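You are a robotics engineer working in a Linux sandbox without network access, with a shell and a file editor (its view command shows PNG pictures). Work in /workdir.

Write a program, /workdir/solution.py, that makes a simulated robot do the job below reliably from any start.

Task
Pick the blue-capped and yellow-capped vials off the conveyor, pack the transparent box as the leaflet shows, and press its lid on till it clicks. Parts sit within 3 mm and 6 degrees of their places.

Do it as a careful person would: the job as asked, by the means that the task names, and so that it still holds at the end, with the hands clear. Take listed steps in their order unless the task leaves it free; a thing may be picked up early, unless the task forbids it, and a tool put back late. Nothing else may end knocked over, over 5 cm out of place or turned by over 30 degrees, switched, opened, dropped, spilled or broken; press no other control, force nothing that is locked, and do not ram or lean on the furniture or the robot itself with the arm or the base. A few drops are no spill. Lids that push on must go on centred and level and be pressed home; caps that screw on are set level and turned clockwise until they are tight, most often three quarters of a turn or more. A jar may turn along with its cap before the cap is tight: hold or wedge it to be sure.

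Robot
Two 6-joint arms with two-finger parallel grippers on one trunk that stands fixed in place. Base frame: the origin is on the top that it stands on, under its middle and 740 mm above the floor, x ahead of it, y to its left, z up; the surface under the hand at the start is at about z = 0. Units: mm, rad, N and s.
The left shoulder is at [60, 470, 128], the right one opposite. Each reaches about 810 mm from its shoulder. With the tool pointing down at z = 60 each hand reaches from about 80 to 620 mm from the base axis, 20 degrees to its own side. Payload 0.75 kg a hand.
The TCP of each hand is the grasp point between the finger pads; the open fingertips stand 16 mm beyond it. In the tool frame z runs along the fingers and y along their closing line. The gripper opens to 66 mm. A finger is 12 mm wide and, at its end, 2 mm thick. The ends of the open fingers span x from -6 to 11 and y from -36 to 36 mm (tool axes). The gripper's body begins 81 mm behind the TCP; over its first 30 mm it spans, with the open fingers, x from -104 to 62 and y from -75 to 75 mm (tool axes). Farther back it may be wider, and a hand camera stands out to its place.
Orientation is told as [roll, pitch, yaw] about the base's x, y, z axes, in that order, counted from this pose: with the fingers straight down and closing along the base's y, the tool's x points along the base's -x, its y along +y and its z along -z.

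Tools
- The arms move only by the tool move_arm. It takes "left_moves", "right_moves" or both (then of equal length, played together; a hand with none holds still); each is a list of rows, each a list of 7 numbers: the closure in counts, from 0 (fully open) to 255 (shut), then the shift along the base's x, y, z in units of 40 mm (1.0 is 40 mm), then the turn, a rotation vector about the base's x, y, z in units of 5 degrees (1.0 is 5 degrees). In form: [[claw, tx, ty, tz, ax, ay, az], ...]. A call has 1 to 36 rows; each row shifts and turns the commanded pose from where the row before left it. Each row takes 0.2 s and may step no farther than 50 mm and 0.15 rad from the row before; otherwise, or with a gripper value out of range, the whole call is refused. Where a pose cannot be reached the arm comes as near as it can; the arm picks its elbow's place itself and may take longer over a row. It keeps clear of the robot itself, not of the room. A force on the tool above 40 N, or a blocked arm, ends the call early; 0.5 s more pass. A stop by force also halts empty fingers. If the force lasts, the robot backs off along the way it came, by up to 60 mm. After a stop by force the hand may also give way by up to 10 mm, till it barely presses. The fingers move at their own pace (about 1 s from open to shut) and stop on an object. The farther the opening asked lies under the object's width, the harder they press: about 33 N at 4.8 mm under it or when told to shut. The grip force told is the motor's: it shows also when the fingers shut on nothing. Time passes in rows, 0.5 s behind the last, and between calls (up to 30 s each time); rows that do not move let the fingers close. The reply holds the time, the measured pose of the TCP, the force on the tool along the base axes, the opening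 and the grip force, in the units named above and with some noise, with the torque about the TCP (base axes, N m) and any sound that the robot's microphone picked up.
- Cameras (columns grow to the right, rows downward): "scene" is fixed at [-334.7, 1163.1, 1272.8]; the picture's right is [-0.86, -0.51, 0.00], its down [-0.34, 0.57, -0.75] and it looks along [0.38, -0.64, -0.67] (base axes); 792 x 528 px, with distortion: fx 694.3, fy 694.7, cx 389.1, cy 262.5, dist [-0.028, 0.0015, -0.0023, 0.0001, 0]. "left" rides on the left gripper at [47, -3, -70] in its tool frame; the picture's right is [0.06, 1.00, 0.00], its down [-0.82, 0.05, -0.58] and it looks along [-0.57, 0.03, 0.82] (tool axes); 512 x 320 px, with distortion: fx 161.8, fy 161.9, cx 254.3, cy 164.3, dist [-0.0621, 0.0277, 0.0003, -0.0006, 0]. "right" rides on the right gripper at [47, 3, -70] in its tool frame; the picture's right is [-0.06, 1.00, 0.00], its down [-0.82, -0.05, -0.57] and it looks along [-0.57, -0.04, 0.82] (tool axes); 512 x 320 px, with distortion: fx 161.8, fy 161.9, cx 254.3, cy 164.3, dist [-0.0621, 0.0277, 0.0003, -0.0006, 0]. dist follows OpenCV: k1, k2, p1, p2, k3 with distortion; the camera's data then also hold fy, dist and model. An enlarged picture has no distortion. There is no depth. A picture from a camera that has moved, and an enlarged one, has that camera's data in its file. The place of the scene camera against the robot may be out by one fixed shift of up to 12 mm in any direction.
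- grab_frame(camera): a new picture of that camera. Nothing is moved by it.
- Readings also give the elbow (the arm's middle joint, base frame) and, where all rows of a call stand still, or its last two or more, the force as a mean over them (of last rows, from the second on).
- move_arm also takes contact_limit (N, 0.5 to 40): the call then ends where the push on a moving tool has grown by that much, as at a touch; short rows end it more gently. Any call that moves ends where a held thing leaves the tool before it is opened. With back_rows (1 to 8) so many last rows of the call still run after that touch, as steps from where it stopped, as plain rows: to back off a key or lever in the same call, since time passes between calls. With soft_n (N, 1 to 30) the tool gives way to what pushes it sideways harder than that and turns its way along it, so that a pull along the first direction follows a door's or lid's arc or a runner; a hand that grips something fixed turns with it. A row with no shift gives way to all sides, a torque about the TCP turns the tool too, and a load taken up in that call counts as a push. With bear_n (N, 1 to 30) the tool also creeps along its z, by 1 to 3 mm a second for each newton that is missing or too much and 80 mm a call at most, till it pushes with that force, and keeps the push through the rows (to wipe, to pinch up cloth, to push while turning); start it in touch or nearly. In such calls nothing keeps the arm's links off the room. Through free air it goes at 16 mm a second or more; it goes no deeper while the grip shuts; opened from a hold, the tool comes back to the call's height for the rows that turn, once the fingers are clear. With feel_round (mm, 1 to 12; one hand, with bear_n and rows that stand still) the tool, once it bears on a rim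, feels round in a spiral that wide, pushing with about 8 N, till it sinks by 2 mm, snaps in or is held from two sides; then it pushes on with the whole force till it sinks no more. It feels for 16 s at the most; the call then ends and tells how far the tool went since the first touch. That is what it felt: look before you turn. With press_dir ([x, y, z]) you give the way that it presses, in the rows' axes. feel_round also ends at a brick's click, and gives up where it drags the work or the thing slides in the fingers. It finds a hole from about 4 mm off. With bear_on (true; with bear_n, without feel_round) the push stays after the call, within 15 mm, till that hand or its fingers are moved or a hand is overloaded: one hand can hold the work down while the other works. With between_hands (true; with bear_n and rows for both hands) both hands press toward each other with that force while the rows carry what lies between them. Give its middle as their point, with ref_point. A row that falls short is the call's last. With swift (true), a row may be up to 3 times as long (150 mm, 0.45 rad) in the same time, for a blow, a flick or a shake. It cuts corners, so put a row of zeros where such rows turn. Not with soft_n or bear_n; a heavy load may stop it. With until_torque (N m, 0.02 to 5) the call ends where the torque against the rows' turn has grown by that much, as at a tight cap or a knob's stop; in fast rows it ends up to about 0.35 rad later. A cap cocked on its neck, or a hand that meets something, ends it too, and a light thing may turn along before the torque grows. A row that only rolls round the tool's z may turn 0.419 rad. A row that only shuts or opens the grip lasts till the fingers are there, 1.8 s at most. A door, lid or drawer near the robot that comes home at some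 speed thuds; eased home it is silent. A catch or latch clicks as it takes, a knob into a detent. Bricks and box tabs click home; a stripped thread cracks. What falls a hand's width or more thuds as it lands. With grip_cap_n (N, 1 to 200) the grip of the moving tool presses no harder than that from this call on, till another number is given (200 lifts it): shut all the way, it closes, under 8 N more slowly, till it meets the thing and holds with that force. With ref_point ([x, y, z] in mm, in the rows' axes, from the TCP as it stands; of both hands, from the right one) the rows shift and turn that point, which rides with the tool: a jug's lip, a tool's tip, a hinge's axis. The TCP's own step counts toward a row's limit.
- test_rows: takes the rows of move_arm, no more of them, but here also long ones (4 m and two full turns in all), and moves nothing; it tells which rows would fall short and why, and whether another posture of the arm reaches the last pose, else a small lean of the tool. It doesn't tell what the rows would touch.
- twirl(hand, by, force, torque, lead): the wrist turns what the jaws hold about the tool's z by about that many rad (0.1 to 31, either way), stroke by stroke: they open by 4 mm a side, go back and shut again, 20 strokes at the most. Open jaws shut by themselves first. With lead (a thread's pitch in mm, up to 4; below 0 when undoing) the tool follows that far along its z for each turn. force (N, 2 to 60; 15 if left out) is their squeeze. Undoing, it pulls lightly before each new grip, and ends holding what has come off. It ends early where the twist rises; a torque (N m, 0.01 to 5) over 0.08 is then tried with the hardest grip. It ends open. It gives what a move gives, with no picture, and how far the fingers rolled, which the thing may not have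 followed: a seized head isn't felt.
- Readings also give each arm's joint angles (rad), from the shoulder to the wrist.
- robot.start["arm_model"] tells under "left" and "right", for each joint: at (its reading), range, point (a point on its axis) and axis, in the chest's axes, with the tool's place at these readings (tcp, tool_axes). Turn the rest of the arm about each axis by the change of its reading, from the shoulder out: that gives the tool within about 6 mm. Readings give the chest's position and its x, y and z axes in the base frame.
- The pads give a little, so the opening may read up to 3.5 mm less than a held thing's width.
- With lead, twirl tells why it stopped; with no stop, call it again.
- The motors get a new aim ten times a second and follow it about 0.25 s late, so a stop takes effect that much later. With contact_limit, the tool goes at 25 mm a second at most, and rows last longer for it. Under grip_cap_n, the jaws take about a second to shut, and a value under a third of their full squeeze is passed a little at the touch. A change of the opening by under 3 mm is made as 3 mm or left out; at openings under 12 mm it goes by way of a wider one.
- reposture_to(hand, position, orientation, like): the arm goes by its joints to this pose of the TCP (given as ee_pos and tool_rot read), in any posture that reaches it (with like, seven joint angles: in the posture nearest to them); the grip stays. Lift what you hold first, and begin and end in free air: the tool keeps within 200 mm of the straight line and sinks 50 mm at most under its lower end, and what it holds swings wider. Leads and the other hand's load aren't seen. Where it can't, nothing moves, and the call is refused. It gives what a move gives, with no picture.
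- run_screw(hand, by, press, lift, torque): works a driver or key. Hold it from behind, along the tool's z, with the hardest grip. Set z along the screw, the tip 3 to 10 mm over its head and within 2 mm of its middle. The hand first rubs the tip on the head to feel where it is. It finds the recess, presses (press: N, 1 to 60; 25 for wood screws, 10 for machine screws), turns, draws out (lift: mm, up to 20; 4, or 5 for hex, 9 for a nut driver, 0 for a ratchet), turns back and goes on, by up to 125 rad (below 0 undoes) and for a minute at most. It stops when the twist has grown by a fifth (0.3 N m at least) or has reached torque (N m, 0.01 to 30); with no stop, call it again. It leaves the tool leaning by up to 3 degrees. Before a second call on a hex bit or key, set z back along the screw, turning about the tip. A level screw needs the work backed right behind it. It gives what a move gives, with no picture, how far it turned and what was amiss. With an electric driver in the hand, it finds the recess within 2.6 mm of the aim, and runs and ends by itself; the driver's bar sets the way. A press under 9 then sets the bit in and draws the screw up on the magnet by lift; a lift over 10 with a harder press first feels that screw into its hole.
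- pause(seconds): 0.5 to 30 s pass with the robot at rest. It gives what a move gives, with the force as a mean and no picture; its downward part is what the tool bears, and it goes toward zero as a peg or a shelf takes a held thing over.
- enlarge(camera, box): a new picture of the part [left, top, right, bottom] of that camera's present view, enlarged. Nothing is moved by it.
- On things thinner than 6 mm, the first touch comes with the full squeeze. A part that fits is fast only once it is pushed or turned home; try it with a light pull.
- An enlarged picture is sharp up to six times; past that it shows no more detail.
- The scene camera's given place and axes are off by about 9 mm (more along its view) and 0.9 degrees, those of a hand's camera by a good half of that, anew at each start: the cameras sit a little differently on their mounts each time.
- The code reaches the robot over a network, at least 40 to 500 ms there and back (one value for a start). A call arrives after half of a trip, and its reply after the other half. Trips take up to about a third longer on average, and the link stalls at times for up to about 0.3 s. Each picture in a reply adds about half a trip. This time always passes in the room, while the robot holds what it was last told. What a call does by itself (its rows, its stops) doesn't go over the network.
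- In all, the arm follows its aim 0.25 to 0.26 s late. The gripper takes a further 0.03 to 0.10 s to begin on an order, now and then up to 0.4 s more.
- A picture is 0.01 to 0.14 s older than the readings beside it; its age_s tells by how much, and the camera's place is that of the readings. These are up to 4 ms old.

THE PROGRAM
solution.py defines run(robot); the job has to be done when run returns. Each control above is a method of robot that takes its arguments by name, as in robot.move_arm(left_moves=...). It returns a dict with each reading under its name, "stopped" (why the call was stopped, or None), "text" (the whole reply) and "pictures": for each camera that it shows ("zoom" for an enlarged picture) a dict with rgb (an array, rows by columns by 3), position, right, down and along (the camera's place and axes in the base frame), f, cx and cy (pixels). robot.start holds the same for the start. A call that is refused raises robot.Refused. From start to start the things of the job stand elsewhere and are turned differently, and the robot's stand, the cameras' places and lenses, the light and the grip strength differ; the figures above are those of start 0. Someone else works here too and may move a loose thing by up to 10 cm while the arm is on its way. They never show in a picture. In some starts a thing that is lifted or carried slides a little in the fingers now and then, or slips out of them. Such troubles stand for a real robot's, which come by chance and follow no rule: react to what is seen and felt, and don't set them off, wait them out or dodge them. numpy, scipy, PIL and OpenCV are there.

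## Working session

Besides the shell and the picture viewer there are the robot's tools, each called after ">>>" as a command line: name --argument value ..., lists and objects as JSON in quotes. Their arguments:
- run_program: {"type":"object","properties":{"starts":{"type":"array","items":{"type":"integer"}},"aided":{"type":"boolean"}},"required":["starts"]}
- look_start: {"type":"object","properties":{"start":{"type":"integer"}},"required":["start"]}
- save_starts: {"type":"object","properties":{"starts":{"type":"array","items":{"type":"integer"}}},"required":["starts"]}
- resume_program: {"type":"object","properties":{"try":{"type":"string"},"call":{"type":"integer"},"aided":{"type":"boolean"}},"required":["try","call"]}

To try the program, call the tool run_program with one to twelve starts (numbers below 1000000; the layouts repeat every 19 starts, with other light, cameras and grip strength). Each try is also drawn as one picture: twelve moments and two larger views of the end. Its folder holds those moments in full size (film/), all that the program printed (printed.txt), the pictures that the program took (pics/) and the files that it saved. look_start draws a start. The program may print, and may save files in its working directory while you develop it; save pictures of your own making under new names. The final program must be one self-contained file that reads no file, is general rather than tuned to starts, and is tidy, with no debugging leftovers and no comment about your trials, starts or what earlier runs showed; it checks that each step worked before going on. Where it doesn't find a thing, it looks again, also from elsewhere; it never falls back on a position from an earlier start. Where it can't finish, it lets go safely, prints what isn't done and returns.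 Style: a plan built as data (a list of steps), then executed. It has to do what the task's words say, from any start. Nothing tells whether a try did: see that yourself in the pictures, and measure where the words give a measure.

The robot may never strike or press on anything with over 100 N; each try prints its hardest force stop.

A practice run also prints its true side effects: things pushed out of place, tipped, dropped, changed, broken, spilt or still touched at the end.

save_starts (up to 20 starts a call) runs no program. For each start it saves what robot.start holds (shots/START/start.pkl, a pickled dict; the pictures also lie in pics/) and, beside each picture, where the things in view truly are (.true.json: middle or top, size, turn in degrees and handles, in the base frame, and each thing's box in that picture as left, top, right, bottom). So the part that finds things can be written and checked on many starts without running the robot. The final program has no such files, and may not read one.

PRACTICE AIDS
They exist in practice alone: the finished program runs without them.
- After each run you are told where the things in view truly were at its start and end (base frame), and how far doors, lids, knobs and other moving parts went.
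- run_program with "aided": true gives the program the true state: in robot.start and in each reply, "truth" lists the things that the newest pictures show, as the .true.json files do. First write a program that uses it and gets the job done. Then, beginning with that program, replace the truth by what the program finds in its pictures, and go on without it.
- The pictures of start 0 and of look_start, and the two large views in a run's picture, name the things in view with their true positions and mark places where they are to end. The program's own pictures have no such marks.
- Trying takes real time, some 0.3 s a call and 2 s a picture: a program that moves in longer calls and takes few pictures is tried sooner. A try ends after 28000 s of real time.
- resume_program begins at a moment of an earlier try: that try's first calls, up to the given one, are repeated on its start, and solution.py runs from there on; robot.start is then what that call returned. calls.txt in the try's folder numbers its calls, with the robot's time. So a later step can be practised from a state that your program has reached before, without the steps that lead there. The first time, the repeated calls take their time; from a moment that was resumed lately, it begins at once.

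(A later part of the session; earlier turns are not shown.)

```bash
cd /workdir && cat src/60_hands.py
```

```text
# ---------------------------------------------------------------- picking up and seating

LEANS = np.arange(0, 41, 5) * DEG
HOVER = 26.0                    # from this height the fingers are clear of a part, and a part of what is round it


def posts_of(things):
    return [Post(thing.pose, thing.kind.width / 2 + 0.7, thing.kind.height + (-0.3 if thing.kind is INSERT else 0.5))
            for thing in things if thing.kind not in (BOX, LID)]


class Hands:
    """Takes parts up and seats them, measuring as it goes."""

    def __init__(self, bench):
        self.bench = bench
        self.origin = None                      # where the load last stood
        self.tried = []                         # the tool's poses in the grasps made since the last success

    def cost(self, arm, poses, opening, but=None, spare=SPARE):
        """For each tool pose, how awkward and how cramped it is."""
        cost = lifting_strain(arm, poses, spare)
        reached = np.isfinite(cost)
        room = self.bench.room(poses[reached], hand_points(opening), self.bench.obstacles(but))
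        cost[reached] += np.where(room > -1.5, (np.maximum(6 - room, 0) / 2) ** 2, np.inf)
        return cost

    @staticmethod
    def hover(thing, poses, height):
        """The tool poses from which these are approached: straight above or, for a small thing on the
        table, which may stand against the conveyor or under the stand's ledge, back along the fingers."""
        if isinstance(thing.kind, Round) and thing.place[2] < BELT / 2:
            return poses @ frame(-Z * height * 1.15)
        return shifted(poses, Z * height)

    def choose_grasp(self, arm, thing, seat):
        """The cost of the best grasp that also serves at the seat, and that grasp in the thing's frame."""
        kind = thing.kind
        grasps = np.array([[[astride(yaw, lean, *grip) for yaw in kind.yaws] for lean in LEANS] for grip in kind.grips])
        poses, opening = thing.pose @ grasps, kind.width + kind.margin
        taking = np.max([self.cost(arm, self.hover(thing, poses, height), opening, thing) for height in (0, HOVER)], 0)
        for pose in self.tried:
            taking += 4 * np.exp(-norm((poses - pose)[..., :3, :] * [2, 2, 2, 0.03]).sum(-1) ** 2 / 4)
        seating = self.cost(arm, seat @ grasps, kind.width + 5, thing)
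        steps = [round(turned / (2 * np.pi) * len(kind.yaws)) for turned in kind.turns]
        seating = np.min([np.roll(seating, step, 2) for step in steps], 0)
        leaning, rank = ((LEANS[:, None] - kind.lean) / (15 * DEG)) ** 2, np.arange(len(grasps))[:, None, None]
        cost = taking + seating + leaning + 0.7 * rank
        return cost.min(), grasps[np.unravel_index(np.argmin(cost), cost.shape)]

    def choose_arm(self, thing, seat):
        """The arm, and its grasp, that take a thing to its seat with the most ease."""
        options = [(*self.choose_grasp(arm, thing, seat), arm) for arm in self.bench.arms if arm.calibrated]
        cost, grasp, arm = min(options, key=lambda option: option[0])
        if np.isinf(cost):
            raise Trouble(f'there is no way to grip the {thing.kind.name}')
        return arm, grasp

    def choose_turn(self, arm, seat, held):
        """The seat, turned so that the hand has the most ease with a thing that it holds like this."""
        seats = np.array([seat @ flat(0, 0, 0, turned) for turned in held.kind.turns])
        cost = self.cost(arm, seats @ inv(held.pose), held.kind.width + 5, spare=0.0)
        if np.isinf(cost.min()):
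            raise Trouble(f'the {held.kind.name} cannot be seated as it is held')
        return seats[np.argmin(cost)]

    def measure(self, arm, thing):
        """A close look at a thing; gives its pose, or None if it is not about where it should be."""
        kind = thing.kind
        view = self.bench.look(arm, carry(thing.pose, Z * kind.height * 0.7), kind.zoom)
        posts = posts_of(other for other in self.bench.things if other is not thing)
        found = kind.refine(view, thing.pose, posts, 7)
        if not kind.trusts(found):
            found = next(iter(kind.locate(view, thing.place, 12, thing.place[2], posts)), None)
        if found is None or norm(found.pose[:2, 3] - thing.place[:2]) > 15:
            return None
        return kind.turned_like(found.pose, thing.pose)

    def pick(self, arm, thing, grasp):
        bench, kind = self.bench, thing.kind
        above = kind.height - min(kind.grips)[0] + 6
        arm.set_opening(kind.width + kind.margin)
        bench.go(arm, self.hover(thing, thing.pose @ grasp, above + 10), 20)
        pose = self.measure(arm, thing)
        if pose is None:
            raise Trouble(f'the {kind.name} is no longer where it was')
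        thing.pose = level(pose)
        goal = thing.pose @ grasp
        self.tried.append(goal)
        arm.move(self.hover(thing, goal, above), goal, pace=8.0)
        if norm(gap(arm.tool, goal)[:3]) > 1.5:
            arm.nudge(goal, PINCH[:3, 3])
        if norm(gap(arm.tool, goal)[:3]) > 4:
            raise Trouble(f'the fingers do not get down round the {kind.name}')
        arm.grip(0)
        if not kind.width - 5 < arm.width < kind.width + 2:
            raise Trouble(f'the fingers have not closed on the {kind.name}')
        bench.things.remove(thing)
        held = inv(arm.tool) @ thing.pose
        across = carry(held, Z * (inv(thing.pose) @ arm.tool @ PINCH)[2, 3])[1]
        arm.load = Thing(kind, shifted(held, -Y * across))
        self.origin = thing.pose
        if isinstance(kind, Round):
            arm.move(self.hover(thing, arm.tool, HOVER), pace=8.0)
            self.origin = flat(*(arm.tool @ arm.load.pose)[:2, 3], thing.place[2])
        else:
            self.draw_out(arm)
        bench.rise(arm)
        self.check_load(arm)

    def draw_out(self, arm):
        """Slides a wide load, barely lifted, out from under the shoulder or the conveyor."""
        start, hull, blocks = self.origin, arm.load.kind.hull + Z * 20, self.bench.obstacles()
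        if clearance(carry(start, hull), blocks).min() > 12:
            return
        moves = np.array([(x, y, yaw * DEG) for x, y, _ in ring(0, 70, 10) for yaw in range(-40, 41, 10)])
        ways = np.array([[frame((x, y, 0)) @ start @ flat(0, 0, 0, yaw) for x, y, yaw in np.linspace(0 * move, move, 4)]
                         for move in moves])
        points = carry(ways, hull)
        rooms = np.array([clearance(points, [block]).min(-1) for block in blocks])
        cost = (norm(moves * [1, 1, 100]) + 15 * np.maximum(12 - rooms[..., -1].min(0), 0)
                + 30 * (np.minimum(rooms[..., 0], 6) - rooms.min(-1)).clip(0).sum(0))
        cost[np.isinf(strain(arm, ways[:, -1] @ inv(arm.load.pose), SPARE))] += 1000
        way = ways[np.argmin(cost)]
        arm.move(*(shifted(pose @ inv(arm.load.pose), Z * 2) for pose in way[[0, -1]]), pace=8.0, touching=True)
        self.origin = way[-1]

    def look_at_load(self, arm):
        kind = arm.load.kind
        return self.bench.look(arm, carry(arm.tool @ arm.load.pose, Z * kind.height * 0.3), kind.zoom)

    @staticmethod
    def measure_load(view, posts=()):
        """Finds how the load lies in the fingers, in which it may have slid, swung and spun; None if it cannot."""
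        arm, kind = view.arm, view.arm.load.kind
        if arm.width < kind.width - 8:
            raise Trouble(f'the {kind.name} has slipped out of the fingers')
        pinch = arm.tool @ PINCH
        best = fit(view, kind.outline, arm.tool @ arm.load.pose, (0.6, 0.6, 0.6, 0.4, 1, 1), [3, 2, 2], pinch, posts)
        if best.share > 0.8 and best.count >= kind.least / 3:
            return best
        spins = range(-16, 17, 8) if kind is INSERT else [0]
        slips = [(slide, swing, spin) for slide in (0, 7) for swing in range(-48, 49, 6) for spin in spins]
        for slide, swing, spin in sorted(slips, key=lambda slip: norm(np.array(slip))):
            slipped = pinch @ twist([0, 0, slide, 0, swing * DEG, 0]) @ inv(PINCH)
            guess = slipped @ arm.load.pose @ flat(0, 0, 0, spin * DEG)
            found = fit(view, kind.outline, guess, (3, 1.5, 3, 1.5, 4, 4), reaches(view, guess, 4), pinch, posts)
            best = found if found.count * found.share > 1.15 * best.count * best.share else best
            if kind.trusts(best) and best.share > 0.88:
                break
        return best if kind.trusts(best) else None

    def check_load(self, arm):
        """Measures the load in free air, if need be against other backgrounds; gives the picture."""
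        for _ in range(3):
            view = self.look_at_load(arm)
            found = self.measure_load(view)
            if found:
                arm.load.pose = inv(arm.tool) @ found.pose
                return view
            arm.pull_up(20)
        raise Trouble(f'the {arm.load.kind.name} cannot be made out in the fingers')

    def inspect(self, arm, holder):
        """Measures the load and, where the picture shows it, the insert that is to hold it; gives the holder's pose."""
        view = self.check_load(arm)
        if holder.kind is INSERT:
            load = Thing(arm.load.kind, arm.tool @ arm.load.pose)
            posts = posts_of([load, *self.bench.things])
            guess, pivot = shove(view, INSERT.openings, holder.pose, 7, posts), flat(*load.place[:2], BOX.floor)
            found = fit(view, INSERT.openings, guess, (1.5, 1.5, 1, 0.3, 0.3, 0.7), [3, 2, 2], pivot, posts)
            if found.share > 0.5 and found.count > 15:
                return found.pose
        return holder.pose

    def sinks(self, arm, holder, seat, height):
        """Whether the load stands upright at no more than this height over its seat."""
        if (arm.tool @ arm.load.pose)[2, 3] > seat[2, 3] + height:
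            return False
        found = self.measure_load(self.look_at_load(arm), posts_of([holder]))
        if not found or found.pose[2, 3] > seat[2, 3] + height or tilt(found.pose) > arm.load.kind.cant:
            return False
        arm.load.pose = inv(arm.tool) @ found.pose
        return True

    def seat(self, arm, holder, spot):
        """Lowers the load to a pose given in the holder's frame; gives that pose as last seen."""
        load, kind, holder = arm.load, arm.load.kind, Thing(holder.kind, holder.pose)

        def lower(height, touching=False):
            arm.nudge(shifted(holder.pose @ spot, Z * height) @ inv(load.pose), load.place, touching=touching)

        def offset():
            return gap(holder.pose @ spot, arm.tool @ load.pose)

        for _ in range(6):
            spot = inv(holder.pose) @ self.choose_turn(arm, holder.pose @ spot, load)
            self.bench.go(arm, shifted(holder.pose @ spot, Z * (kind.sink + 24)) @ inv(load.pose), 20)
            holder.pose = self.inspect(arm, holder)
            if norm(offset()[3:5]) > 5 * DEG:
                continue
            lower(kind.sink + 11)
            holder.pose = self.inspect(arm, holder)
            for height in (6, 4.5, 3):
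                lower(kind.sink + height)
                if norm(offset()[:2]) < 0.7:
                    break
            lower(max(kind.sink - 9, 1), True)
            if not self.sinks(arm, holder, holder.pose @ spot, kind.sink - kind.bite):
                continue
            for _ in range(6):
                if offset()[2] > 2.5 or norm(offset()[:2]) > kind.play:
                    lower(0.5, True)
            if self.sinks(arm, holder, holder.pose @ spot, kind.drop):
                return holder.pose @ spot
        raise Trouble(f'the {kind.name} does not go in')

    @staticmethod
    def press_home(arm):
        """Bears straight down, ever harder, till something clicks, and eases off; tells whether it did."""
        def bear(force):
            arm.send(np.zeros((15, 6)), bear_n=force, press_dir=[0, 0, -1])

        clicked = False
        for force in (12, 19, 24, 29):
            if not clicked:
                bear(force)
                clicked = 'snap' in arm.heard or 'click' in arm.heard
        bear(2)
        arm.lead = np.zeros(6)
        return clicked

    def release(self, arm):
        arm.grip(arm.load.kind.width + 5)
        arm.load = None
        self.bench.rise(arm)

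    def put_back(self, arm):
        """Stands the load where it came from or, failing that, on whatever lies below it."""
        try:
            place = self.choose_turn(arm, self.origin, arm.load)
            self.bench.go(arm, shifted(place @ inv(arm.load.pose), Z * 30), 20)
            found = self.measure_load(self.look_at_load(arm))
            if found and tilt(found.pose) < 15 * DEG:
                arm.load.pose = inv(arm.tool) @ found.pose
            for _ in range(2):
                arm.nudge(place @ inv(arm.load.pose), arm.load.place, touching=True)
        except Trouble:
            arm.send([np.r_[-Z * 5, 0, 0, 0]] * int((arm.tool @ arm.load.pose)[2, 3] / 5 + 1), contact_limit=15)
        self.release(arm)
```

```bash
cd /workdir && cat src/70_job.py src/90_plan.py
```

```text
# ---------------------------------------------------------------- the steps of the job

BOSS = len(INSERT.holes)                        # the desiccant's place is numbered after the holes
SPOTS = [*(frame(hole + Z * (INSERT.slab - Vial.sink)) for hole in INSERT.holes),
         frame(Z * (INSERT.height - DESICCANT.sink))]

# A search covers the whole table; it begins on the side where the station lays that part out.
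FIRST_LOOK = {INSERT: (200, 300), BOX: (235, 0), DESICCANT: (200, -100), LID: (200, -300)}
# The ways to go along the conveyor, taken in turn while a vial is missing: number of views, distance, inward yaw.
SURVEYS = [(4, 240, 10 * DEG), (7, 180, 45 * DEG), (8, 180, -25 * DEG)]


class Job:
    """The steps, each of which checks its result and raises Trouble if it has not worked."""

    def __init__(self, robot):
        self.bench = Bench(robot)
        self.hands = Hands(self.bench)
        self.insert = None
        self.packed = {}                        # by the number of its place
        self.search_from = dict(FIRST_LOOK)
        self.misses = 0                         # searches in a row that have found nothing

    def known(self, kind):
        return [thing for thing in self.bench.things if thing.kind is kind and thing not in self.packed.values()]

    def note(self, kind, pose, floor):
        """Keeps a thing that has been seen, in place of what was believed to stand there."""
        thing = Thing(kind, flat(*pose[:2, 3], floor, heading(pose)))
        for other in self.known(kind):
            if kind not in VIALS or norm(other.place - thing.place) < 18:
                self.bench.things.remove(other)
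        self.bench.things.append(thing)
        self.search_from[kind] = thing.place[:2]
        return thing

    def find(self, kind, distance=300.0):
        """A thing that stands on the table; if it is not known, it is sought outward from where it was last seen.
        A search that follows a vain one looks from other and more places."""
        def plausible(pose):
            sight = np.linspace(carry(pose, Z * kind.height), view.pose[:3, 3], 20)
            return (bench.free(carry(pose, Z * 12), [] if kind is INSERT else bench.obstacles()) > 0
                    and bench.free(sight, []).min() > -8)

        bench = self.bench
        for thing in self.known(kind):
            return thing
        aside, covered = (100 * spokes(self.misses * 120 * DEG), 130) if self.misses else (0, 190)
        unseen = patch(300, 600, 40) + [300, 0, kind.height / 2]
        unseen = unseen[bench.free(unseen, bench.obstacles()) > 0]
        unseen = unseen[np.argsort(norm((unseen - aside)[:, :2] - self.search_from.get(kind, (300, 0))))]
        while len(unseen):
            place, unseen = unseen[0], unseen[1:]
            arm = bench.nearest(place, [arm for arm in bench.arms if arm.calibrated])
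            if not bench.face(arm, place, distance):
                continue
            view = bench.look(arm)
            for pose in bench.make_out(view, kind, place, 200, 0.0, plausible):
                self.misses = 0
                return self.note(kind, pose, 0.0)
            sights = unseen + np.array([0.1, 0.2, 0.3])[:, None, None] * (view.pose[:3, 3] - unseen)
            seen = view.shows(carry(inv(view.pose), unseen[:, None] + kind.hull)).mean(1) > 0.8
            seen &= (bench.free(sights, bench.obstacles()) > 0).all(0) & (norm(unseen - place) < covered)
            unseen = unseen[~seen]
        self.misses += 1
        raise Trouble(f'the {kind.name} is nowhere to be seen')

    def find_insert(self):
        for arm in self.bench.arms[::-1]:
            self.bench.park(arm)
        insert = self.find(INSERT, 330.0)
        self.bench.calibrate(self.bench.nearest(insert.place), insert)

    def find_box(self):
        bench = self.bench
        arm, box = next(arm for arm in bench.arms if arm.calibrated), self.find(BOX, 400.0)
        middle = box.place + Z * BOX.height / 2
        for yaw in (0, -60, 60):
            view = bench.survey(arm, middle, 270, arm.bearing(middle) + yaw * DEG)
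            for found in BOX.locate(view, box.place, 15)[:1]:
                bench.calibration.learn(view, box, found)
                break
            else:
                raise Trouble('the box is not where it seemed to be')
        bench.box = box

    def transfer(self, thing, holder, spot):
        """Picks a thing up and lowers it to its spot in the holder; gives the arm, still holding it, and the seat."""
        bench = self.bench
        arm, grasp = self.hands.choose_arm(thing, holder.pose @ spot)
        if holder.kind is BOX:          # the load will hide the box, so it is measured first from that very posture
            seat = self.hands.choose_turn(arm, holder.pose @ spot, Thing(thing.kind, inv(grasp)))
            arm.set_opening(FULL_OPENING)
            bench.go(arm, shifted(seat @ grasp, Z * (thing.kind.sink + 12)), 20)
            found = fit(bench.look(arm), BOX.mouth, holder.pose, (3, 3, 1.5, 0.3, 0.3, 1), [6, 3, 2, 2], holder.pose)
            if found.share > 0.6:
                holder = Thing(BOX, found.pose)
        self.hands.pick(arm, thing, grasp)
        return arm, self.hands.seat(arm, holder, spot)

    def pack_insert(self):
        bench = self.bench
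        arm, seat = self.transfer(self.find(INSERT), bench.box, frame(Z * BOX.floor))
        self.hands.release(arm)
        insert = self.note(INSERT, seat, BOX.floor)
        for yaw in (-45, 45):
            view = bench.survey(arm, insert.place + Z * INSERT.slab, 230, arm.bearing(insert.place) + yaw * DEG)
            found = next(iter(INSERT.locate(view, insert.place, 20, BOX.floor)), None)
            if found is None or norm(found.pose[:3, 3] - seat[:3, 3]) > 6 or tilt(found.pose) > 2.5 * DEG:
                raise Trouble('the insert does not lie on the floor of the box')
            bench.calibration.learn(view, insert, found)
        self.insert = insert

    def calibrate_other_arm(self):
        for arm in self.bench.arms:
            if not arm.calibrated:
                self.bench.calibrate(arm, self.insert)

    def survey_conveyor(self, count, distance, yaw):
        def on_belt(pose):
            return abs(carry(inv(bench.station), pose[:3, 3])[0] - CONVEYOR) < 20

        bench = self.bench
        for y in np.linspace(380, -380, count):
            place = carry(bench.station, (CONVEYOR, y, BELT + Vial.height))
            arm = bench.nearest(place)
            view = bench.survey(arm, place, distance, -arm.sign * yaw)
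            for kind in VIALS:
                for pose in bench.make_out(view, kind, place, 0.75 * distance, BELT, on_belt):
                    self.note(kind, pose, BELT)

    def pair(self, vials, holes):
        """The vial and the hole to do next: the hardest pair of the matching that is easiest in all."""
        grasps = np.array([[astride(yaw, lean, *Vial.grips[0]) for yaw in ROUND] for lean in LEANS])
        costs = []
        for arm in self.bench.arms:
            taking = np.array([lifting_strain(arm, vial.pose @ grasps).min(1) for vial in vials])
            seating = np.array([lifting_strain(arm, self.insert.pose @ SPOTS[hole] @ grasps).min(1) for hole in holes])
            costs.append((taking[:, None] + seating + ((LEANS - Vial.lean) / (15 * DEG)) ** 2).min(2))
        costs = np.minimum(np.min(costs, 0), 100) ** 2
        vial, hole = max(zip(*linear_sum_assignment(costs)), key=lambda pair: costs[pair])
        return vials[vial], holes[hole]

    def confirm(self, arm, thing):
        """Checks that a thing which has been let go stands in its seat, if need be from other sides."""
        for yaw in (None, -50, 0, 50):
            if yaw is not None:
                self.bench.face(arm, thing.place + Z * thing.kind.height, 160, arm.bearing(thing.place) + yaw * DEG)
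            pose = self.hands.measure(arm, thing)
            if pose is not None and np.abs(pose[:3, 3] - thing.place).max() < 5:
                return
        raise Trouble(f'the {thing.kind.name} does not stand in its place')

    def pack(self, thing, number):
        arm, seat = self.transfer(thing, self.insert, SPOTS[number])
        self.hands.release(arm)
        self.confirm(arm, Thing(thing.kind, seat))
        self.packed[number] = Thing(thing.kind, self.insert.pose @ SPOTS[number])
        self.bench.things.append(self.packed[number])

    def pack_vial(self, kind, holes):
        for survey in SURVEYS:
            if len(self.known(YELLOW)) + len(self.known(BLUE)) + len(self.packed) < len(INSERT.holes):
                self.survey_conveyor(*survey)
        holes = [hole for hole in holes if hole not in self.packed]
        self.pack(*self.pair(self.known(kind) or [self.find(kind)], holes))

    def pack_desiccant(self):
        self.pack(self.find(DESICCANT), BOSS)

    def close_lid(self):
        bench = self.bench
        for arm in bench.arms:
            arm.heard = ''
        arm, seat = self.transfer(self.find(LID), bench.box, frame(Z * (BOX.height - LID.sink)))
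        if not self.hands.press_home(arm):
            raise Trouble('the lid does not click')
        bench.things.append(Thing(LID, seat))
        self.hands.release(arm)

    def stand_clear(self):
        for arm in self.bench.arms:
            arm.set_opening(FULL_OPENING)
            if arm not in self.bench.parked:
                self.bench.park(arm)

    def recover(self):
        """Empties the hands, raises them, and forgets where the things that are still to be packed were."""
        bench = self.bench
        for arm in bench.arms:
            if arm.load and arm.width < arm.load.kind.width - 8:
                self.search_from[arm.load.kind] = arm.tool[:2, 3]
                arm.load = None
            if arm.load:
                self.hands.put_back(arm)
            elif arm not in bench.parked:
                arm.grip(max(arm.width + 6, 30))
                bench.rise(arm)
        bench.things = [thing for thing in (bench.box, self.insert, *self.packed.values(), *self.known(RED)) if thing]


# ---------------------------------------------------------------- the plan

Step = namedtuple('Step', 'title action arguments', defaults=[()])
MIDDLE_ROW, OUTER_ROWS = range(4), range(4, 12)
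PLAN = [
    Step('find the insert and calibrate the arm beside it', Job.find_insert),
    Step('find the box', Job.find_box),
    Step('put the insert into the box', Job.pack_insert),
    Step('calibrate the other arm', Job.calibrate_other_arm),
    *(Step(f'put yellow-capped vial {number + 1} into the middle row', Job.pack_vial, (YELLOW, MIDDLE_ROW))
      for number in range(len(MIDDLE_ROW))),
    *(Step(f'put blue-capped vial {number + 1} into an outer row', Job.pack_vial, (BLUE, OUTER_ROWS))
      for number in range(len(OUTER_ROWS))),
    Step('put the desiccant into the middle of the insert', Job.pack_desiccant),
    Step('press the lid on till it clicks', Job.close_lid),
    Step('take the hands clear', Job.stand_clear),
]
TRIES = 4


def attempt(job, step, troubled=False):
    """Does a step, starting afresh after any trouble; tells whether it is done."""
    job.hands.tried.clear()
    for _ in range(TRIES):
        try:
            if troubled:
                job.recover()
            step.action(job, *step.arguments)
            return True
        except (Trouble, job.bench.robot.Refused) as trouble:
            print(f'{step.title}: {trouble}')
            troubled = True
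    return False


def run(robot):
    job = Job(robot)
    for index, step in enumerate(PLAN):
        if not attempt(job, step):
            attempt(job, PLAN[-1], troubled=True)
            print('Not done:', '; '.join(step.title for step in PLAN[index:-1] or [step]))
            return
```

```bash
cd /workdir && cat lag.py; echo ------; cat band.py; echo ------; cat st.py; echo -----; cat mk.sh; cat dev/hook.py; ls runs | tail -30
```

```text
# true commanded pose (integrated rows) against the measured joints
from devlib import *
def lags(run,side):
    st,log=pickle.load(open(f'/workdir/runs/{run}/rec.pkl','rb')); a=Arm(Fake(unpack(st)),side)
    cmd=a.forward(a.angles); aim=a.angles.copy(); out={}
    for i,(n,k,r) in enumerate(log,1):
        if n!='move_arm' or side+'_moves' not in k: continue
        before=a.angles
        for row in k[side+'_moves']:
            cmd=frame(cmd[:3,3]+np.array(row[1:4])*40,turn(np.array(row[4:])*5*DEG)@cmd[:3,:3]); aim=a.solve(a.forward,cmd,aim)
        a.read(r)
        if r['stopped'] or 'bear_n' in k: cmd=a.forward(a.angles); aim=a.angles.copy()
        out[i]=((aim-a.angles)/DEG,(a.angles-before)/DEG,a.force,a.reading[:3,3],np.array(r[side+'_ft_torque']),len(k[side+'_moves']),r['text'])
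    return out
if __name__=='__main__':
    L=lags(sys.argv[1],sys.argv[2])
    for i in range(int(sys.argv[3]),int(sys.argv[4])):
        if i in L: l=L[i]; print(i,'lag',l[0],'moved',l[1],'F',l[2],'T',l[4],'z %.1f'%l[3][2],l[5])
------
from lag import *
from multiprocessing import Pool
def job(d):
    run=d.split('/')[-2]; out=[]
    for side in ('left','right'):
        L=lags(run,side); K=sorted(L); B=[[] for _ in range(6)]
        for a,b in zip(K,K[1:]):
            la,ma=L[a][:2]; lb,mb=L[b][:2]
            if np.abs(mb).max()>8 or L[b][5]>9 or L[a][5]>9 or L[b][3][2]<75 or L[a][3][2]<75: continue
            for j in range(6):
                if ma[j]*mb[j]<0 and min(abs(ma[j]),abs(mb[j]))>0.35: B[j].append(((lb[j]-la[j])*np.sign(mb[j])/2,norm(L[b][3][:2]-[60,470*(1 if side=='left' else -1)])))
        out.append((run,side,B))
    return out
if __name__=='__main__':
    ds=sorted(d for r in ('032','039') for d in glob.glob(f'/workdir/runs/{r}_*/rec.pkl'))
    with Pool(2) as p: O=sum(p.map(job,ds),[])
    pickle.dump(O,open('tmp/band.pkl','wb'))
    for run,side,B in O:
        print(run[-3:],side[0],' | '.join('%2d %5.2f±%.2f'%(len(b),np.median([x[0] for x in b]),np.std([x[0] for x in b])) if b else ' '*13 for b in B))
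------
import sys,re,glob,numpy as np
num=r'-?\d+\.?\d*'; quiet=len(sys.argv)>2
tot=[0,0]
for d in sorted(glob.glob(f'/workdir/runs/{sys.argv[1]}*')):
    L=open(d+'/log.txt').read().split('\n'); print('==',d.split('/')[-1])
    row=None
    def out(row):
        if row:
            tot[0]+=1; tot[1]+=row.count('NO')
            if not quiet or re.search('NO|TROUBLE|##|unseen|kept|None',row) and not re.search(r'^\s*\d+ \w [il] [^NTU#]*$',row.replace('kept','').replace("## ['heard: snap']",'')): print(row)
    for l in L:
        if ' grasp ' in l:
            out(row); m=re.match(r'\[(\d+)\] grasp (\w)\w+ (\w).*cost (\S+) lean (\S+) z (\S+)',l); row='%4s %s %s c%s L%s |'%m.groups()[:5]; kind=m[3]
        elif row is None:
            if 'TROUBLE' in l or '##' in l: print(l[:170])
        elif 'picked' in l: row+=' w'+re.search(r'width (\S+)',l)[1]
        elif 'load at' in l:
            v=[float(x) for x in re.findall(num,l.split('x,y')[1])]
            if '(' not in row or abs(v[3]-last[3])>2.5 or abs(v[2]-last[2])>1.5 or abs(v[4]-last[4])>1.5 or v[5]<0.8: row+=' (x%.1f y%.1f h%.1f s%.0f r%.1f %.2f)'%tuple(v[:6])
            last=v
        elif 'nudge miss' in l:
            v=[float(x) for x in re.findall(num,l.split('miss')[1])]; row+=' %.1f'%np.hypot(*v[:2])+('[z%+.0f]'%v[2] if abs(v[2])>2.5 else '')
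        elif 'sinks' in l:
            v=[float(x) for x in re.findall(num,l.split('off')[1])]; row+=' <%s%.1f@%.0f>'%('' if 'True' in l else 'NO ',np.hypot(*v[:2]),v[2])
        elif 'holder' in l:
            if 'kept' in l: row+=' kept' if kind not in 'il' else ''
            else: v=[float(x) for x in re.findall(num,l.split('holder')[1])]; row+=' H%.1f'%np.hypot(*v[:2])
        elif 'load unseen' in l: row+=' UNSEEN'
        elif 'measured None' in l: row+=' None'
        elif 'snap' in l: row+=' snap'
        elif 'TROUBLE' in l or '##' in l: row+='\n      '+l[:150]+'\n      '
    out(row)
print('transfers',tot[0],'blocked',tot[1])
-----
#!/bin/bash
# mk.sh [extra dev file]: development build with the recorder
cat src/*.py $1 dev/hook.py > solution.py

# ================= development only =================
import pickle as _pk, time as _time, traceback as _tb
np.set_printoptions(precision=2, suppress=True, linewidth=200)
_real_run = run
_LOG = []; _STATE = {'rec': None}
def _say(*a):
    rec = _STATE['rec']; _LOG.append('[%d] ' % (len(rec.log) if isinstance(rec, _Rec) else rec.i if rec else 0) + ' '.join(str(x) for x in a))
_U = np.repeat([1, DEG], 3)
def _wrap(cls, name, after):
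    old = getattr(cls, name)
    def new(self, *a, **k):
        try: r = old(self, *a, **k)
        except Trouble as t:
            _say('  !', name, t); raise
        after(self, r, *a, **k); return r
    setattr(cls, name, new)
def _lean(R): return np.arccos(-R[2, 2]) / DEG
_wrap(Hands, 'choose_arm', lambda s, r, thing, seat: _say('grasp', r[0].side, thing.kind.name, thing.place, '->', seat[:3, 3], 'cost %.1f lean %.0f z %.1f' % (s.choose_grasp(r[0], thing, seat)[0], _lean(r[1]), r[1][2, 3])))
_wrap(Hands, 'measure', lambda s, r, arm, thing: _say('  measured', None if r is None else gap(thing.pose, r) / _U))
_wrap(Job, 'find', lambda s, r, *a: _say('found', r.kind.name, r.place, '%.0f' % (heading(r.pose) / DEG)))
_wrap(Hands, 'pick', lambda s, r, arm, *a: _say('  picked width', arm.width, 'held', untwist(inv(PINCH) @ arm.load.pose)[:3]))
_oml = Hands.measure_load
def _nml(view, *a):
    r = _oml(view, *a)
    if r is None: _say('  load unseen'); return r
    h = inv(view.arm.tool @ PINCH) @ r.pose; ax = h[:3, 2]; t = -h[2, 3] / ax[2]
    _say('  load at pinch x,y %.2f %.2f height %.1f swing %.1f roll %.1f share %.2f n %d w %.1f' % (*(h[:3, 3] + t * ax)[:2], t, np.arctan2(ax[0], -ax[2]) / DEG, np.arcsin(ax[1]) / DEG, r.share, r.count, view.arm.width))
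    return r
Hands.measure_load = staticmethod(_nml)
_wrap(Hands, 'inspect', lambda s, r, arm, holder: _say('  holder', 'kept' if r is holder.pose else gap(holder.pose, r) / _U))
_wrap(Hands, 'sinks', lambda s, r, arm, holder, seat, height: _say('  sinks', r, 'off', gap(seat, arm.tool @ arm.load.pose) / _U))
_VIEWS = {}; _FITS = []
def _call():
    rec = _STATE['rec']; return len(rec.log) if isinstance(rec, _Rec) else rec.i
def _seen(s, v, *a, **k):
    v.call = _call(); arm = v.arm
    _VIEWS[v.call] = dict(pose=v.pose, tool=arm.tool, lens=arm.lens(), width=arm.width, side=arm.side, angles=arm.angles, load=arm.load and (arm.load.kind.name, arm.load.pose.copy()), things=[(t.kind.name, t.pose.copy()) for t in s.things])
_wrap(Bench, 'look', _seen)
_ofit = fit
def fit(view, outline, guess, *a, **k):
    r = _ofit(view, outline, guess, *a, **k)
    if hasattr(outline, '__self__'): _FITS.append((getattr(view, 'call', 0), outline.__self__.name, outline.__name__, inv(view.pose) @ r.pose, r.share, r.count))
    return r
_wrap(Arm, 'nudge', lambda s, r, goal, point, **k: _say('    nudge miss', gap(goal @ frame(point), s.tool @ frame(point)) / _U, 'z %.1f' % carry(s.tool, point)[2], 'F', s.force))
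_wrap(Calibration, 'learn', lambda s, r, view, mark, found: _say('learn', view.arm.side, mark.kind.name, '%.2f' % r, mark.place, '%.2f' % (heading(mark.pose) / DEG), 'share %.2f n %d' % (found.share, found.count)))
_wrap(Job, 'survey_conveyor', lambda s, r, *a: _say('survey', [(t.kind.name[0], *np.round(t.place[:2]).astype(int).tolist()) for t in s.bench.things if t.kind in VIALS]))
class _Rec:
    def __init__(s, robot): s._r = robot; s.log = []; s.start = robot.start; s.Refused = robot.Refused
    def __getattr__(s, name):
        f = getattr(s._r, name)
        def call(**k):
            r = f(**k); s.log.append((name, k, _pack(r)))
            if 'bear_n' in k: _say('  bear', k['bear_n'], r['left_ft_force'], r['right_ft_force'])
            extra = [l for l in r['text'].split('\n') if 'heard' in l or 'stopped' in l or 'short' in l or 'reach' in l]
            if extra: _say('   ##', extra)
            return r
        return call
def _pack(r):
    r = dict(r)
    if r.get('pictures'): r['pictures'] = {c: {**p, 'rgb': cv2.imencode('.png', np.asarray(p['rgb']))[1]} for c, p in r['pictures'].items()}
    return r
import io as _io
_KINDS = {k.name: k for k in (INSERT, BOX, LID, DESICCANT, *VIALS)}
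class _P(_pk.Pickler):
    def persistent_id(s, o):
        if isinstance(o, Part): return ('kind', o.name)
        if o is _STATE['rec']: return ('robot', '')
        if isinstance(o, type) and globals().get(o.__name__) is o: return ('class', o.__name__)
class _Un(_pk.Unpickler):
    def persistent_load(s, p): return _KINDS[p[1]] if p[0] == 'kind' else _STATE['rec'] if p[0] == 'robot' else globals()[p[1]]
def _stepped(index, step):
    def action(job, *a):
        rec = _STATE['rec']; _say('STEP', index, step.title)
        if isinstance(rec, _Rec):
            f = _io.BytesIO(); _P(f).dump(job); _CK[index] = _CK.get(index) or (len(rec.log), f.getvalue())
        try: step.action(job, *a)
        except Trouble as t:
            _say('TROUBLE', t); raise
    return step._replace(action=action)
_CK = {}
PLAN[:] = [_stepped(i, s) for i, s in enumerate(PLAN)]
_Job = Job
def run(robot):
    global Job
    rec = _STATE['rec'] = _Rec(robot); t = _time.time(); c = _time.process_time()
    if 'RESUME' in globals():
        import base64, zlib
        job = _Un(_io.BytesIO(zlib.decompress(base64.b64decode(RESUME[1])))).load(); _init = _Job.__init__
        _Job.__init__ = lambda s, r: s.__dict__.update(job.__dict__); del PLAN[:RESUME[0]]
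        if 'EXPERIMENT' in globals(): PLAN[:] = [Step('experiment', EXPERIMENT)]
    try: _real_run(rec)
    except Exception: print(_tb.format_exc()[-700:])
    finally:
        _pk.dump((_pack(robot.start), rec.log), open('rec.pkl', 'wb')); _pk.dump(_CK, open('ck.pkl', 'wb')); _pk.dump((_VIEWS, _FITS), open('views.pkl', 'wb')); open('log.txt', 'w').write('\n'.join(_LOG) + '\n')
        print('real %.0f s, cpu %.0f s, calls %d, pictures %d' % (_time.time() - t, _time.process_time() - c, len(rec.log), sum(n in ('grab_frame', 'enlarge') for n, _, _ in rec.log)))
_wrap(Hands, 'draw_out', lambda s, r, arm: _say('  drawn to', s.origin[:3, 3], '%.0f' % (heading(s.origin) / DEG), arm.force))
032_start378
032_start388
032_start391
032_start398
033_start500
033_start501
033_start502
033_start503
033_start504
033_start505
033_start506
033_start507
033_start508
033_start509
033_start510
033_start511
034_start506
035_start506
039_start506
039_start520
039_start521
039_start534
039_start538
039_start539
039_start550
039_start553
039_start554
039_start560
039_start567
039_start568
```

```bash
cd /workdir && cat src/40_parts.py
```

```text
# ---------------------------------------------------------------- the parts: their shapes and how they are found

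Block = namedtuple('Block', 'pose length breadth radius top')      # an upright prism with rounded corners
ROUND = np.linspace(0, 2 * np.pi, 24, endpoint=False)
BELT = 50.0                                                        # height of the conveyor


def level(pose):
    return flat(*pose[:3, 3], heading(pose))


def pick_out(outline, keep):
    return Edges(*(field[keep] for field in outline))


class Part:
    """A sort of thing.  Its frame lies amid its foot; lengths and breadths are half sizes.  It is gripped where
    it has its width, in one of its grips (how low the fingertips go, and how far short of its middle they stay),
    and goes as deep as its sink into its seat."""
    yaws = ROUND                # the tool's yaws, from the part's length, at which it can be gripped
    turns = (0.0, np.pi)        # the turns that leave it the same
    doubt = (8, 8, 3, 1, 1, 3)  # how well spot() places it, in mm and degrees
    least = 60                  # so many points of its outline must be found
    lean, zoom = 0.0, 1.0       # the best lean of the tool, and the best enlargement of pictures, at close quarters
    cant = 8 * DEG              # how much it may tilt on its way into its seat
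    bite, drop = 4.5, 5.0       # so deep it must be to count as in, and from so high it may be left to settle
    play = 3.0                  # so near the middle of its seat it is set down
    margin = 14.0               # how much wider than the part the fingers open to take it

    def locate(self, view, middle, reach, floor=0.0, posts=()):
        """Good fits of such parts round a point, best first."""
        fits = [self.refine(view, guess, posts) for guess in self.spot(view, middle, reach, floor)]
        return sorted(filter(self.trusts, fits), key=lambda found: -found.count)

    def refine(self, view, guess, posts=(), off=6):
        """The fit of such a part that lies about so far off a pose at most."""
        return fit(view, self.outline, guess, self.doubt, reaches(view, guess, off), guess, posts)

    def trusts(self, found):
        return found.share > 0.7 and found.count >= self.least

    def turned_like(self, pose, other):
        """Of the poses that look the same as this one, the nearest to the other."""
        alike = [pose @ flat(0, 0, 0, turned) for turned in self.turns]
        return min(alike, key=lambda pose: abs(wrap(heading(pose) - heading(other))))


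class Insert(Part):
    name, length, breadth, slab, height = 'insert', 111.35, 66.35, 19.0, 38.0
    width, grips, sink = 30.0, [(22, 0)], 58.0
    cant, bite, drop, play = 3 * DEG, 2.5, 10.0, 0.6
    holes = np.array([[along, across, 0.0] for across in (0, -41, 41) for along in (-86, -45, 45, 86)])
    hull = border(length, breadth)

    def openings(self, eye, angles=np.linspace(0, 2 * np.pi, 48, endpoint=False), *more):
        top = joined(*(arc(hole + Z * self.slab, 12.9, angles, 'grey', -1) for hole in self.holes), *more)
        hidden = behind([Post(np.eye(4), self.width / 2 + 1, self.height + 1)], eye, top.points)
        return joined(pick_out(top, ~hidden), arc(Z * self.height, 10.7, angles, 'grey', -1))

    def outline(self, eye):
        return self.openings(eye, ROUND, rectangle(self.length, self.breadth, self.slab, 'grey'))

    def blocks(self, pose):
        return [Block(level(pose), self.length, self.breadth, 0, pose[2, 3] + self.slab),
                Block(level(pose), 0, 0, self.width / 2, pose[2, 3] + self.height)]

    def spot(self, view, middle, reach, floor, yaws=np.arange(0, 180, 6) * DEG):
        """Likely poses: a bright slab with dark holes."""
        plan, shown = view.plan('grey', middle, reach + 130, floor + self.slab, 4.0)
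        plan = np.log(np.clip(plan, 60, 255)) * shown
        plan -= cv2.GaussianBlur(plan, (0, 0), 4) / (cv2.GaussianBlur(np.float32(shown), (0, 0), 4) + 1e-3)
        plan = np.clip(plan, -0.15, 0.15) / 0.15 * shown
        slab = patch(108, 64, 4)
        nearest = norm(slab[:, None] - self.holes).min(1)
        layers = [(plan, slab[nearest < 10], -1.0), (plan, slab[(nearest > 15) & (nearest < 24)], 1.0)]
        eye = view.pose[:3, 3]
        return [frame(eye + (np.array([x, y, floor + self.slab]) - eye) / scale - Z * self.slab, turn(Z * yaw))
                for score, x, y, yaw, scale in match(layers, middle, 4.0, yaws, (0.92, 1.0, 1.08)) if score > 0.35]

    def locate(self, view, middle, reach, floor=0.0, posts=()):
        """As for any part, but it also works with a camera that is not yet calibrated."""
        fits = [fit(view, self.outline, guess, (15, 5), reaches(view, guess, 10), guess, posts)
                for guess in self.spot(view, middle, reach, floor)]
        good = [found for found in fits if found.share > 0.85 and found.count > 120 and tilt(found.pose) < 12 * DEG]
        return sorted(good, key=lambda found: -found.count)


class Box(Part):
    name, length, breadth, floor, height = 'box', 116.0, 71.0, 4.0, 62.0
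    rim, foot = (114.5, 69.5, 62.0), (112.8, 67.9, 4.4)            # the bright lines along its edges

    def mouth(self, eye):
        return rectangle(*self.rim, 'grey', 3.0)

    def outline(self, eye):
        foot = rectangle(*self.foot, 'grey', 2.5)
        return joined(self.mouth(eye), pick_out(foot, np.sum((eye - foot.points) * foot.falling, 1) < -10))

    def blocks(self, pose):
        return [Block(level(pose) @ frame(out * side * (far - 1.5)), *size, 0, self.height) for side in (-1, 1)
                for out, far, size in ((X, self.length, (1.5, self.breadth)), (Y, self.breadth, (self.length, 1.5)))]

    def spot(self, view, middle, reach, floor):
        """Likely poses: two bright rectangles, one above the other, between four black corner blocks."""
        rim = np.multiply(*view.plan('lines', middle, reach + 150, self.rim[2], 3.0))
        foot = np.multiply(*view.plan('lines', middle, reach + 150, self.foot[2], 3.0))
        grey, shown = view.plan('grey', middle, reach + 150, 8.0, 3.0)
        dark = np.clip(1 - grey / np.median(grey[shown]), -0.1, 0.4) / 0.4 * shown if shown.any() else 0 * grey
        corners = np.vstack([(points + place) * [i, j, 0] for i in (-1, 1) for j in (-1, 1)
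                             for points, place in ((patch(3, 12, 3), (124, 62, 0)), (patch(9, 3, 3), (104, 79, 0)))])
        sides = rectangle(124, 79, 0, '').points
        layers = [(rim, rectangle(*self.rim, '').points, 1.0), (foot, rectangle(*self.foot, '').points, 1.0),
                  (foot, patch(100, 55, 5), -1.0), (dark, corners, 0.7),
                  (dark, sides[(np.abs(sides[:, 0]) < 80) | (np.abs(sides[:, 1]) < 35)], -0.7)]
        return [flat(x, y, floor, yaw) for _, x, y, yaw, _ in match(layers, middle, 3.0, np.arange(0, 180, 2) * DEG)]


class Lid(Part):
    name, length, breadth, plate, height = 'lid', 116.0, 71.0, 10.4, 31.0
    width, grips, sink = 14.0, [(14, 0)], 6.0
    yaws = ROUND[[0, 12]]
    least, lean = 30, 20 * DEG
    cant, bite, drop = 2 * DEG, 1.5, 4.5
    rim, handle = (114.7, 69.3, 8.2), (27.5, 6.7, 30.4)            # the blue line round it, and its blue bar
    hull = border(length, breadth)

    def outline(self, eye):
        top, foot = (rectangle(*size, 'bluer', count=14) for size in (self.handle, (27.0, 6.0, self.plate)))
        facing = np.sum((eye - top.points) * top.falling, 1) > 0
        return joined(rectangle(*self.rim, 'bluer', 2.5), pick_out(top, ~facing), pick_out(foot, facing))

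    def blocks(self, pose):
        return [Block(level(pose), self.length, self.breadth, 0, pose[2, 3] + self.plate),
                Block(level(pose), *self.handle[:2], 0, pose[2, 3] + self.height)]

    def spot(self, view, middle, reach, floor):
        """Likely poses: a blue bar in the middle of a blue rectangle."""
        bar = np.multiply(*view.plan('blue', middle, reach + 140, floor + self.height - 3, 3.0))
        rim = np.multiply(*view.plan('blue lines', middle, reach + 140, floor + self.rim[2], 3.0))
        layers = [(bar, patch(21, 3, 3), 1.0), (bar, ring(45, 60, 3), -2.0),
                  (rim, rectangle(*self.rim, '').points, 1.5), (rim, ring(40, 60, 3), -1.5)]
        return [flat(x, y, floor, yaw) for score, x, y, yaw, _ in match(layers, middle, 3.0, np.arange(0, 180, 2) * DEG)
                if score > 0.6]


class Round(Part):
    """A small cylinder with a coloured top."""
    turns = ROUND
    doubt = (4, 4, 2, 0.7, 0.7, 0.01)
    least = 30
    lean, zoom = 12 * DEG, 2.0

    def __init__(self, name, colour):
        self.name, self.colour = name, colour
        self.layer, self.top = ('bluer', 'azure') if colour == 'blue' else ('redder', 'redder')
        self.hull = self.width / 2 * spokes(ROUND[::3])

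    def trusts(self, found):
        return found.share > 0.5 and found.count >= self.least

    def sides(self, eye):
        """The angles round the axis that face the eye, those that do not, and the two between them."""
        towards = np.arctan2(eye[1], eye[0])
        half = np.arccos(min(1.0, self.width / 2 / (norm(eye[:2]) + 1e-9)))
        angles = np.linspace(-np.pi, np.pi, 72, endpoint=False)
        return (towards + angles[np.abs(angles) < half - 0.1], towards + angles[np.abs(angles) >= half],
                [towards - half, towards + half] if half > 0 else [])

    def blocks(self, pose):
        return [Block(level(pose), 0, 0, self.width / 2, pose[2, 3] + self.height)]

    def spot(self, view, middle, reach, floor):
        """Likely places: discs of its colour at the height of its top."""
        plan = np.multiply(*view.plan(self.colour, middle, reach + 25, floor + self.height - 1, 2.0))
        layers = [(plan, ring(0, self.width / 2 - 2.5, 2), 1.0), (plan, ring(16, 20, 2), -0.7)]
        return [flat(x, y, floor) for score, x, y, _, _ in match(layers, middle, 2.0, [0.0], count=12)
                if score > 0.4 and np.abs(np.subtract((x, y), middle[:2])).max() <= reach]


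class Vial(Round):
    height, width, grips, sink = 48.0, 24.0, [(29, 0), (32, 0), (35, 0)], 16.0

    def outline(self, eye):
        """The cap, and the band of the same colour on the label."""
        near, far, _ = self.sides(eye)
        cap = joined(arc(Z * 47.6, 11.25, far, self.top, 1), arc(Z * 43.4, 11.25, near, self.layer, 1))
        band = joined(arc(Z * 28.2, 12.0, near, self.layer, Z), arc(Z * 22.9, 12.0, near, self.layer, -Z))
        return joined(cap, pick_out(band, ~behind([Post(frame(Z * 39), 12.7, 9)], eye, band.points)))


class Canister(Round):
    height, width, grips, sink = 32.0, 19.4, [(24, 0), (21.5, 3.5)], 20.0
    margin = 9.0

    def outline(self, eye):
        near, far, between = self.sides(eye)
        axis = np.linspace(3, 29, 14)[:, None] * Z
        flanks = [edges(axis + self.width / 2 * out, Z, out, self.layer) for out in spokes(between)]
        return joined(arc(Z * 31.3, 9.65, far, self.layer, 1), arc(Z * 1.3, 9.55, near, self.layer, 1), *flanks)


INSERT, BOX, LID, DESICCANT = Insert(), Box(), Lid(), Canister('desiccant', 'orange')
YELLOW, BLUE, RED = VIALS = [Vial(f'{colour}-capped vial', colour) for colour in ('yellow', 'blue', 'red')]


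@dataclass(eq=False)
class Thing:
    kind: Part
    pose: np.ndarray

    @property
    def place(self):
        return self.pose[:3, 3]
```

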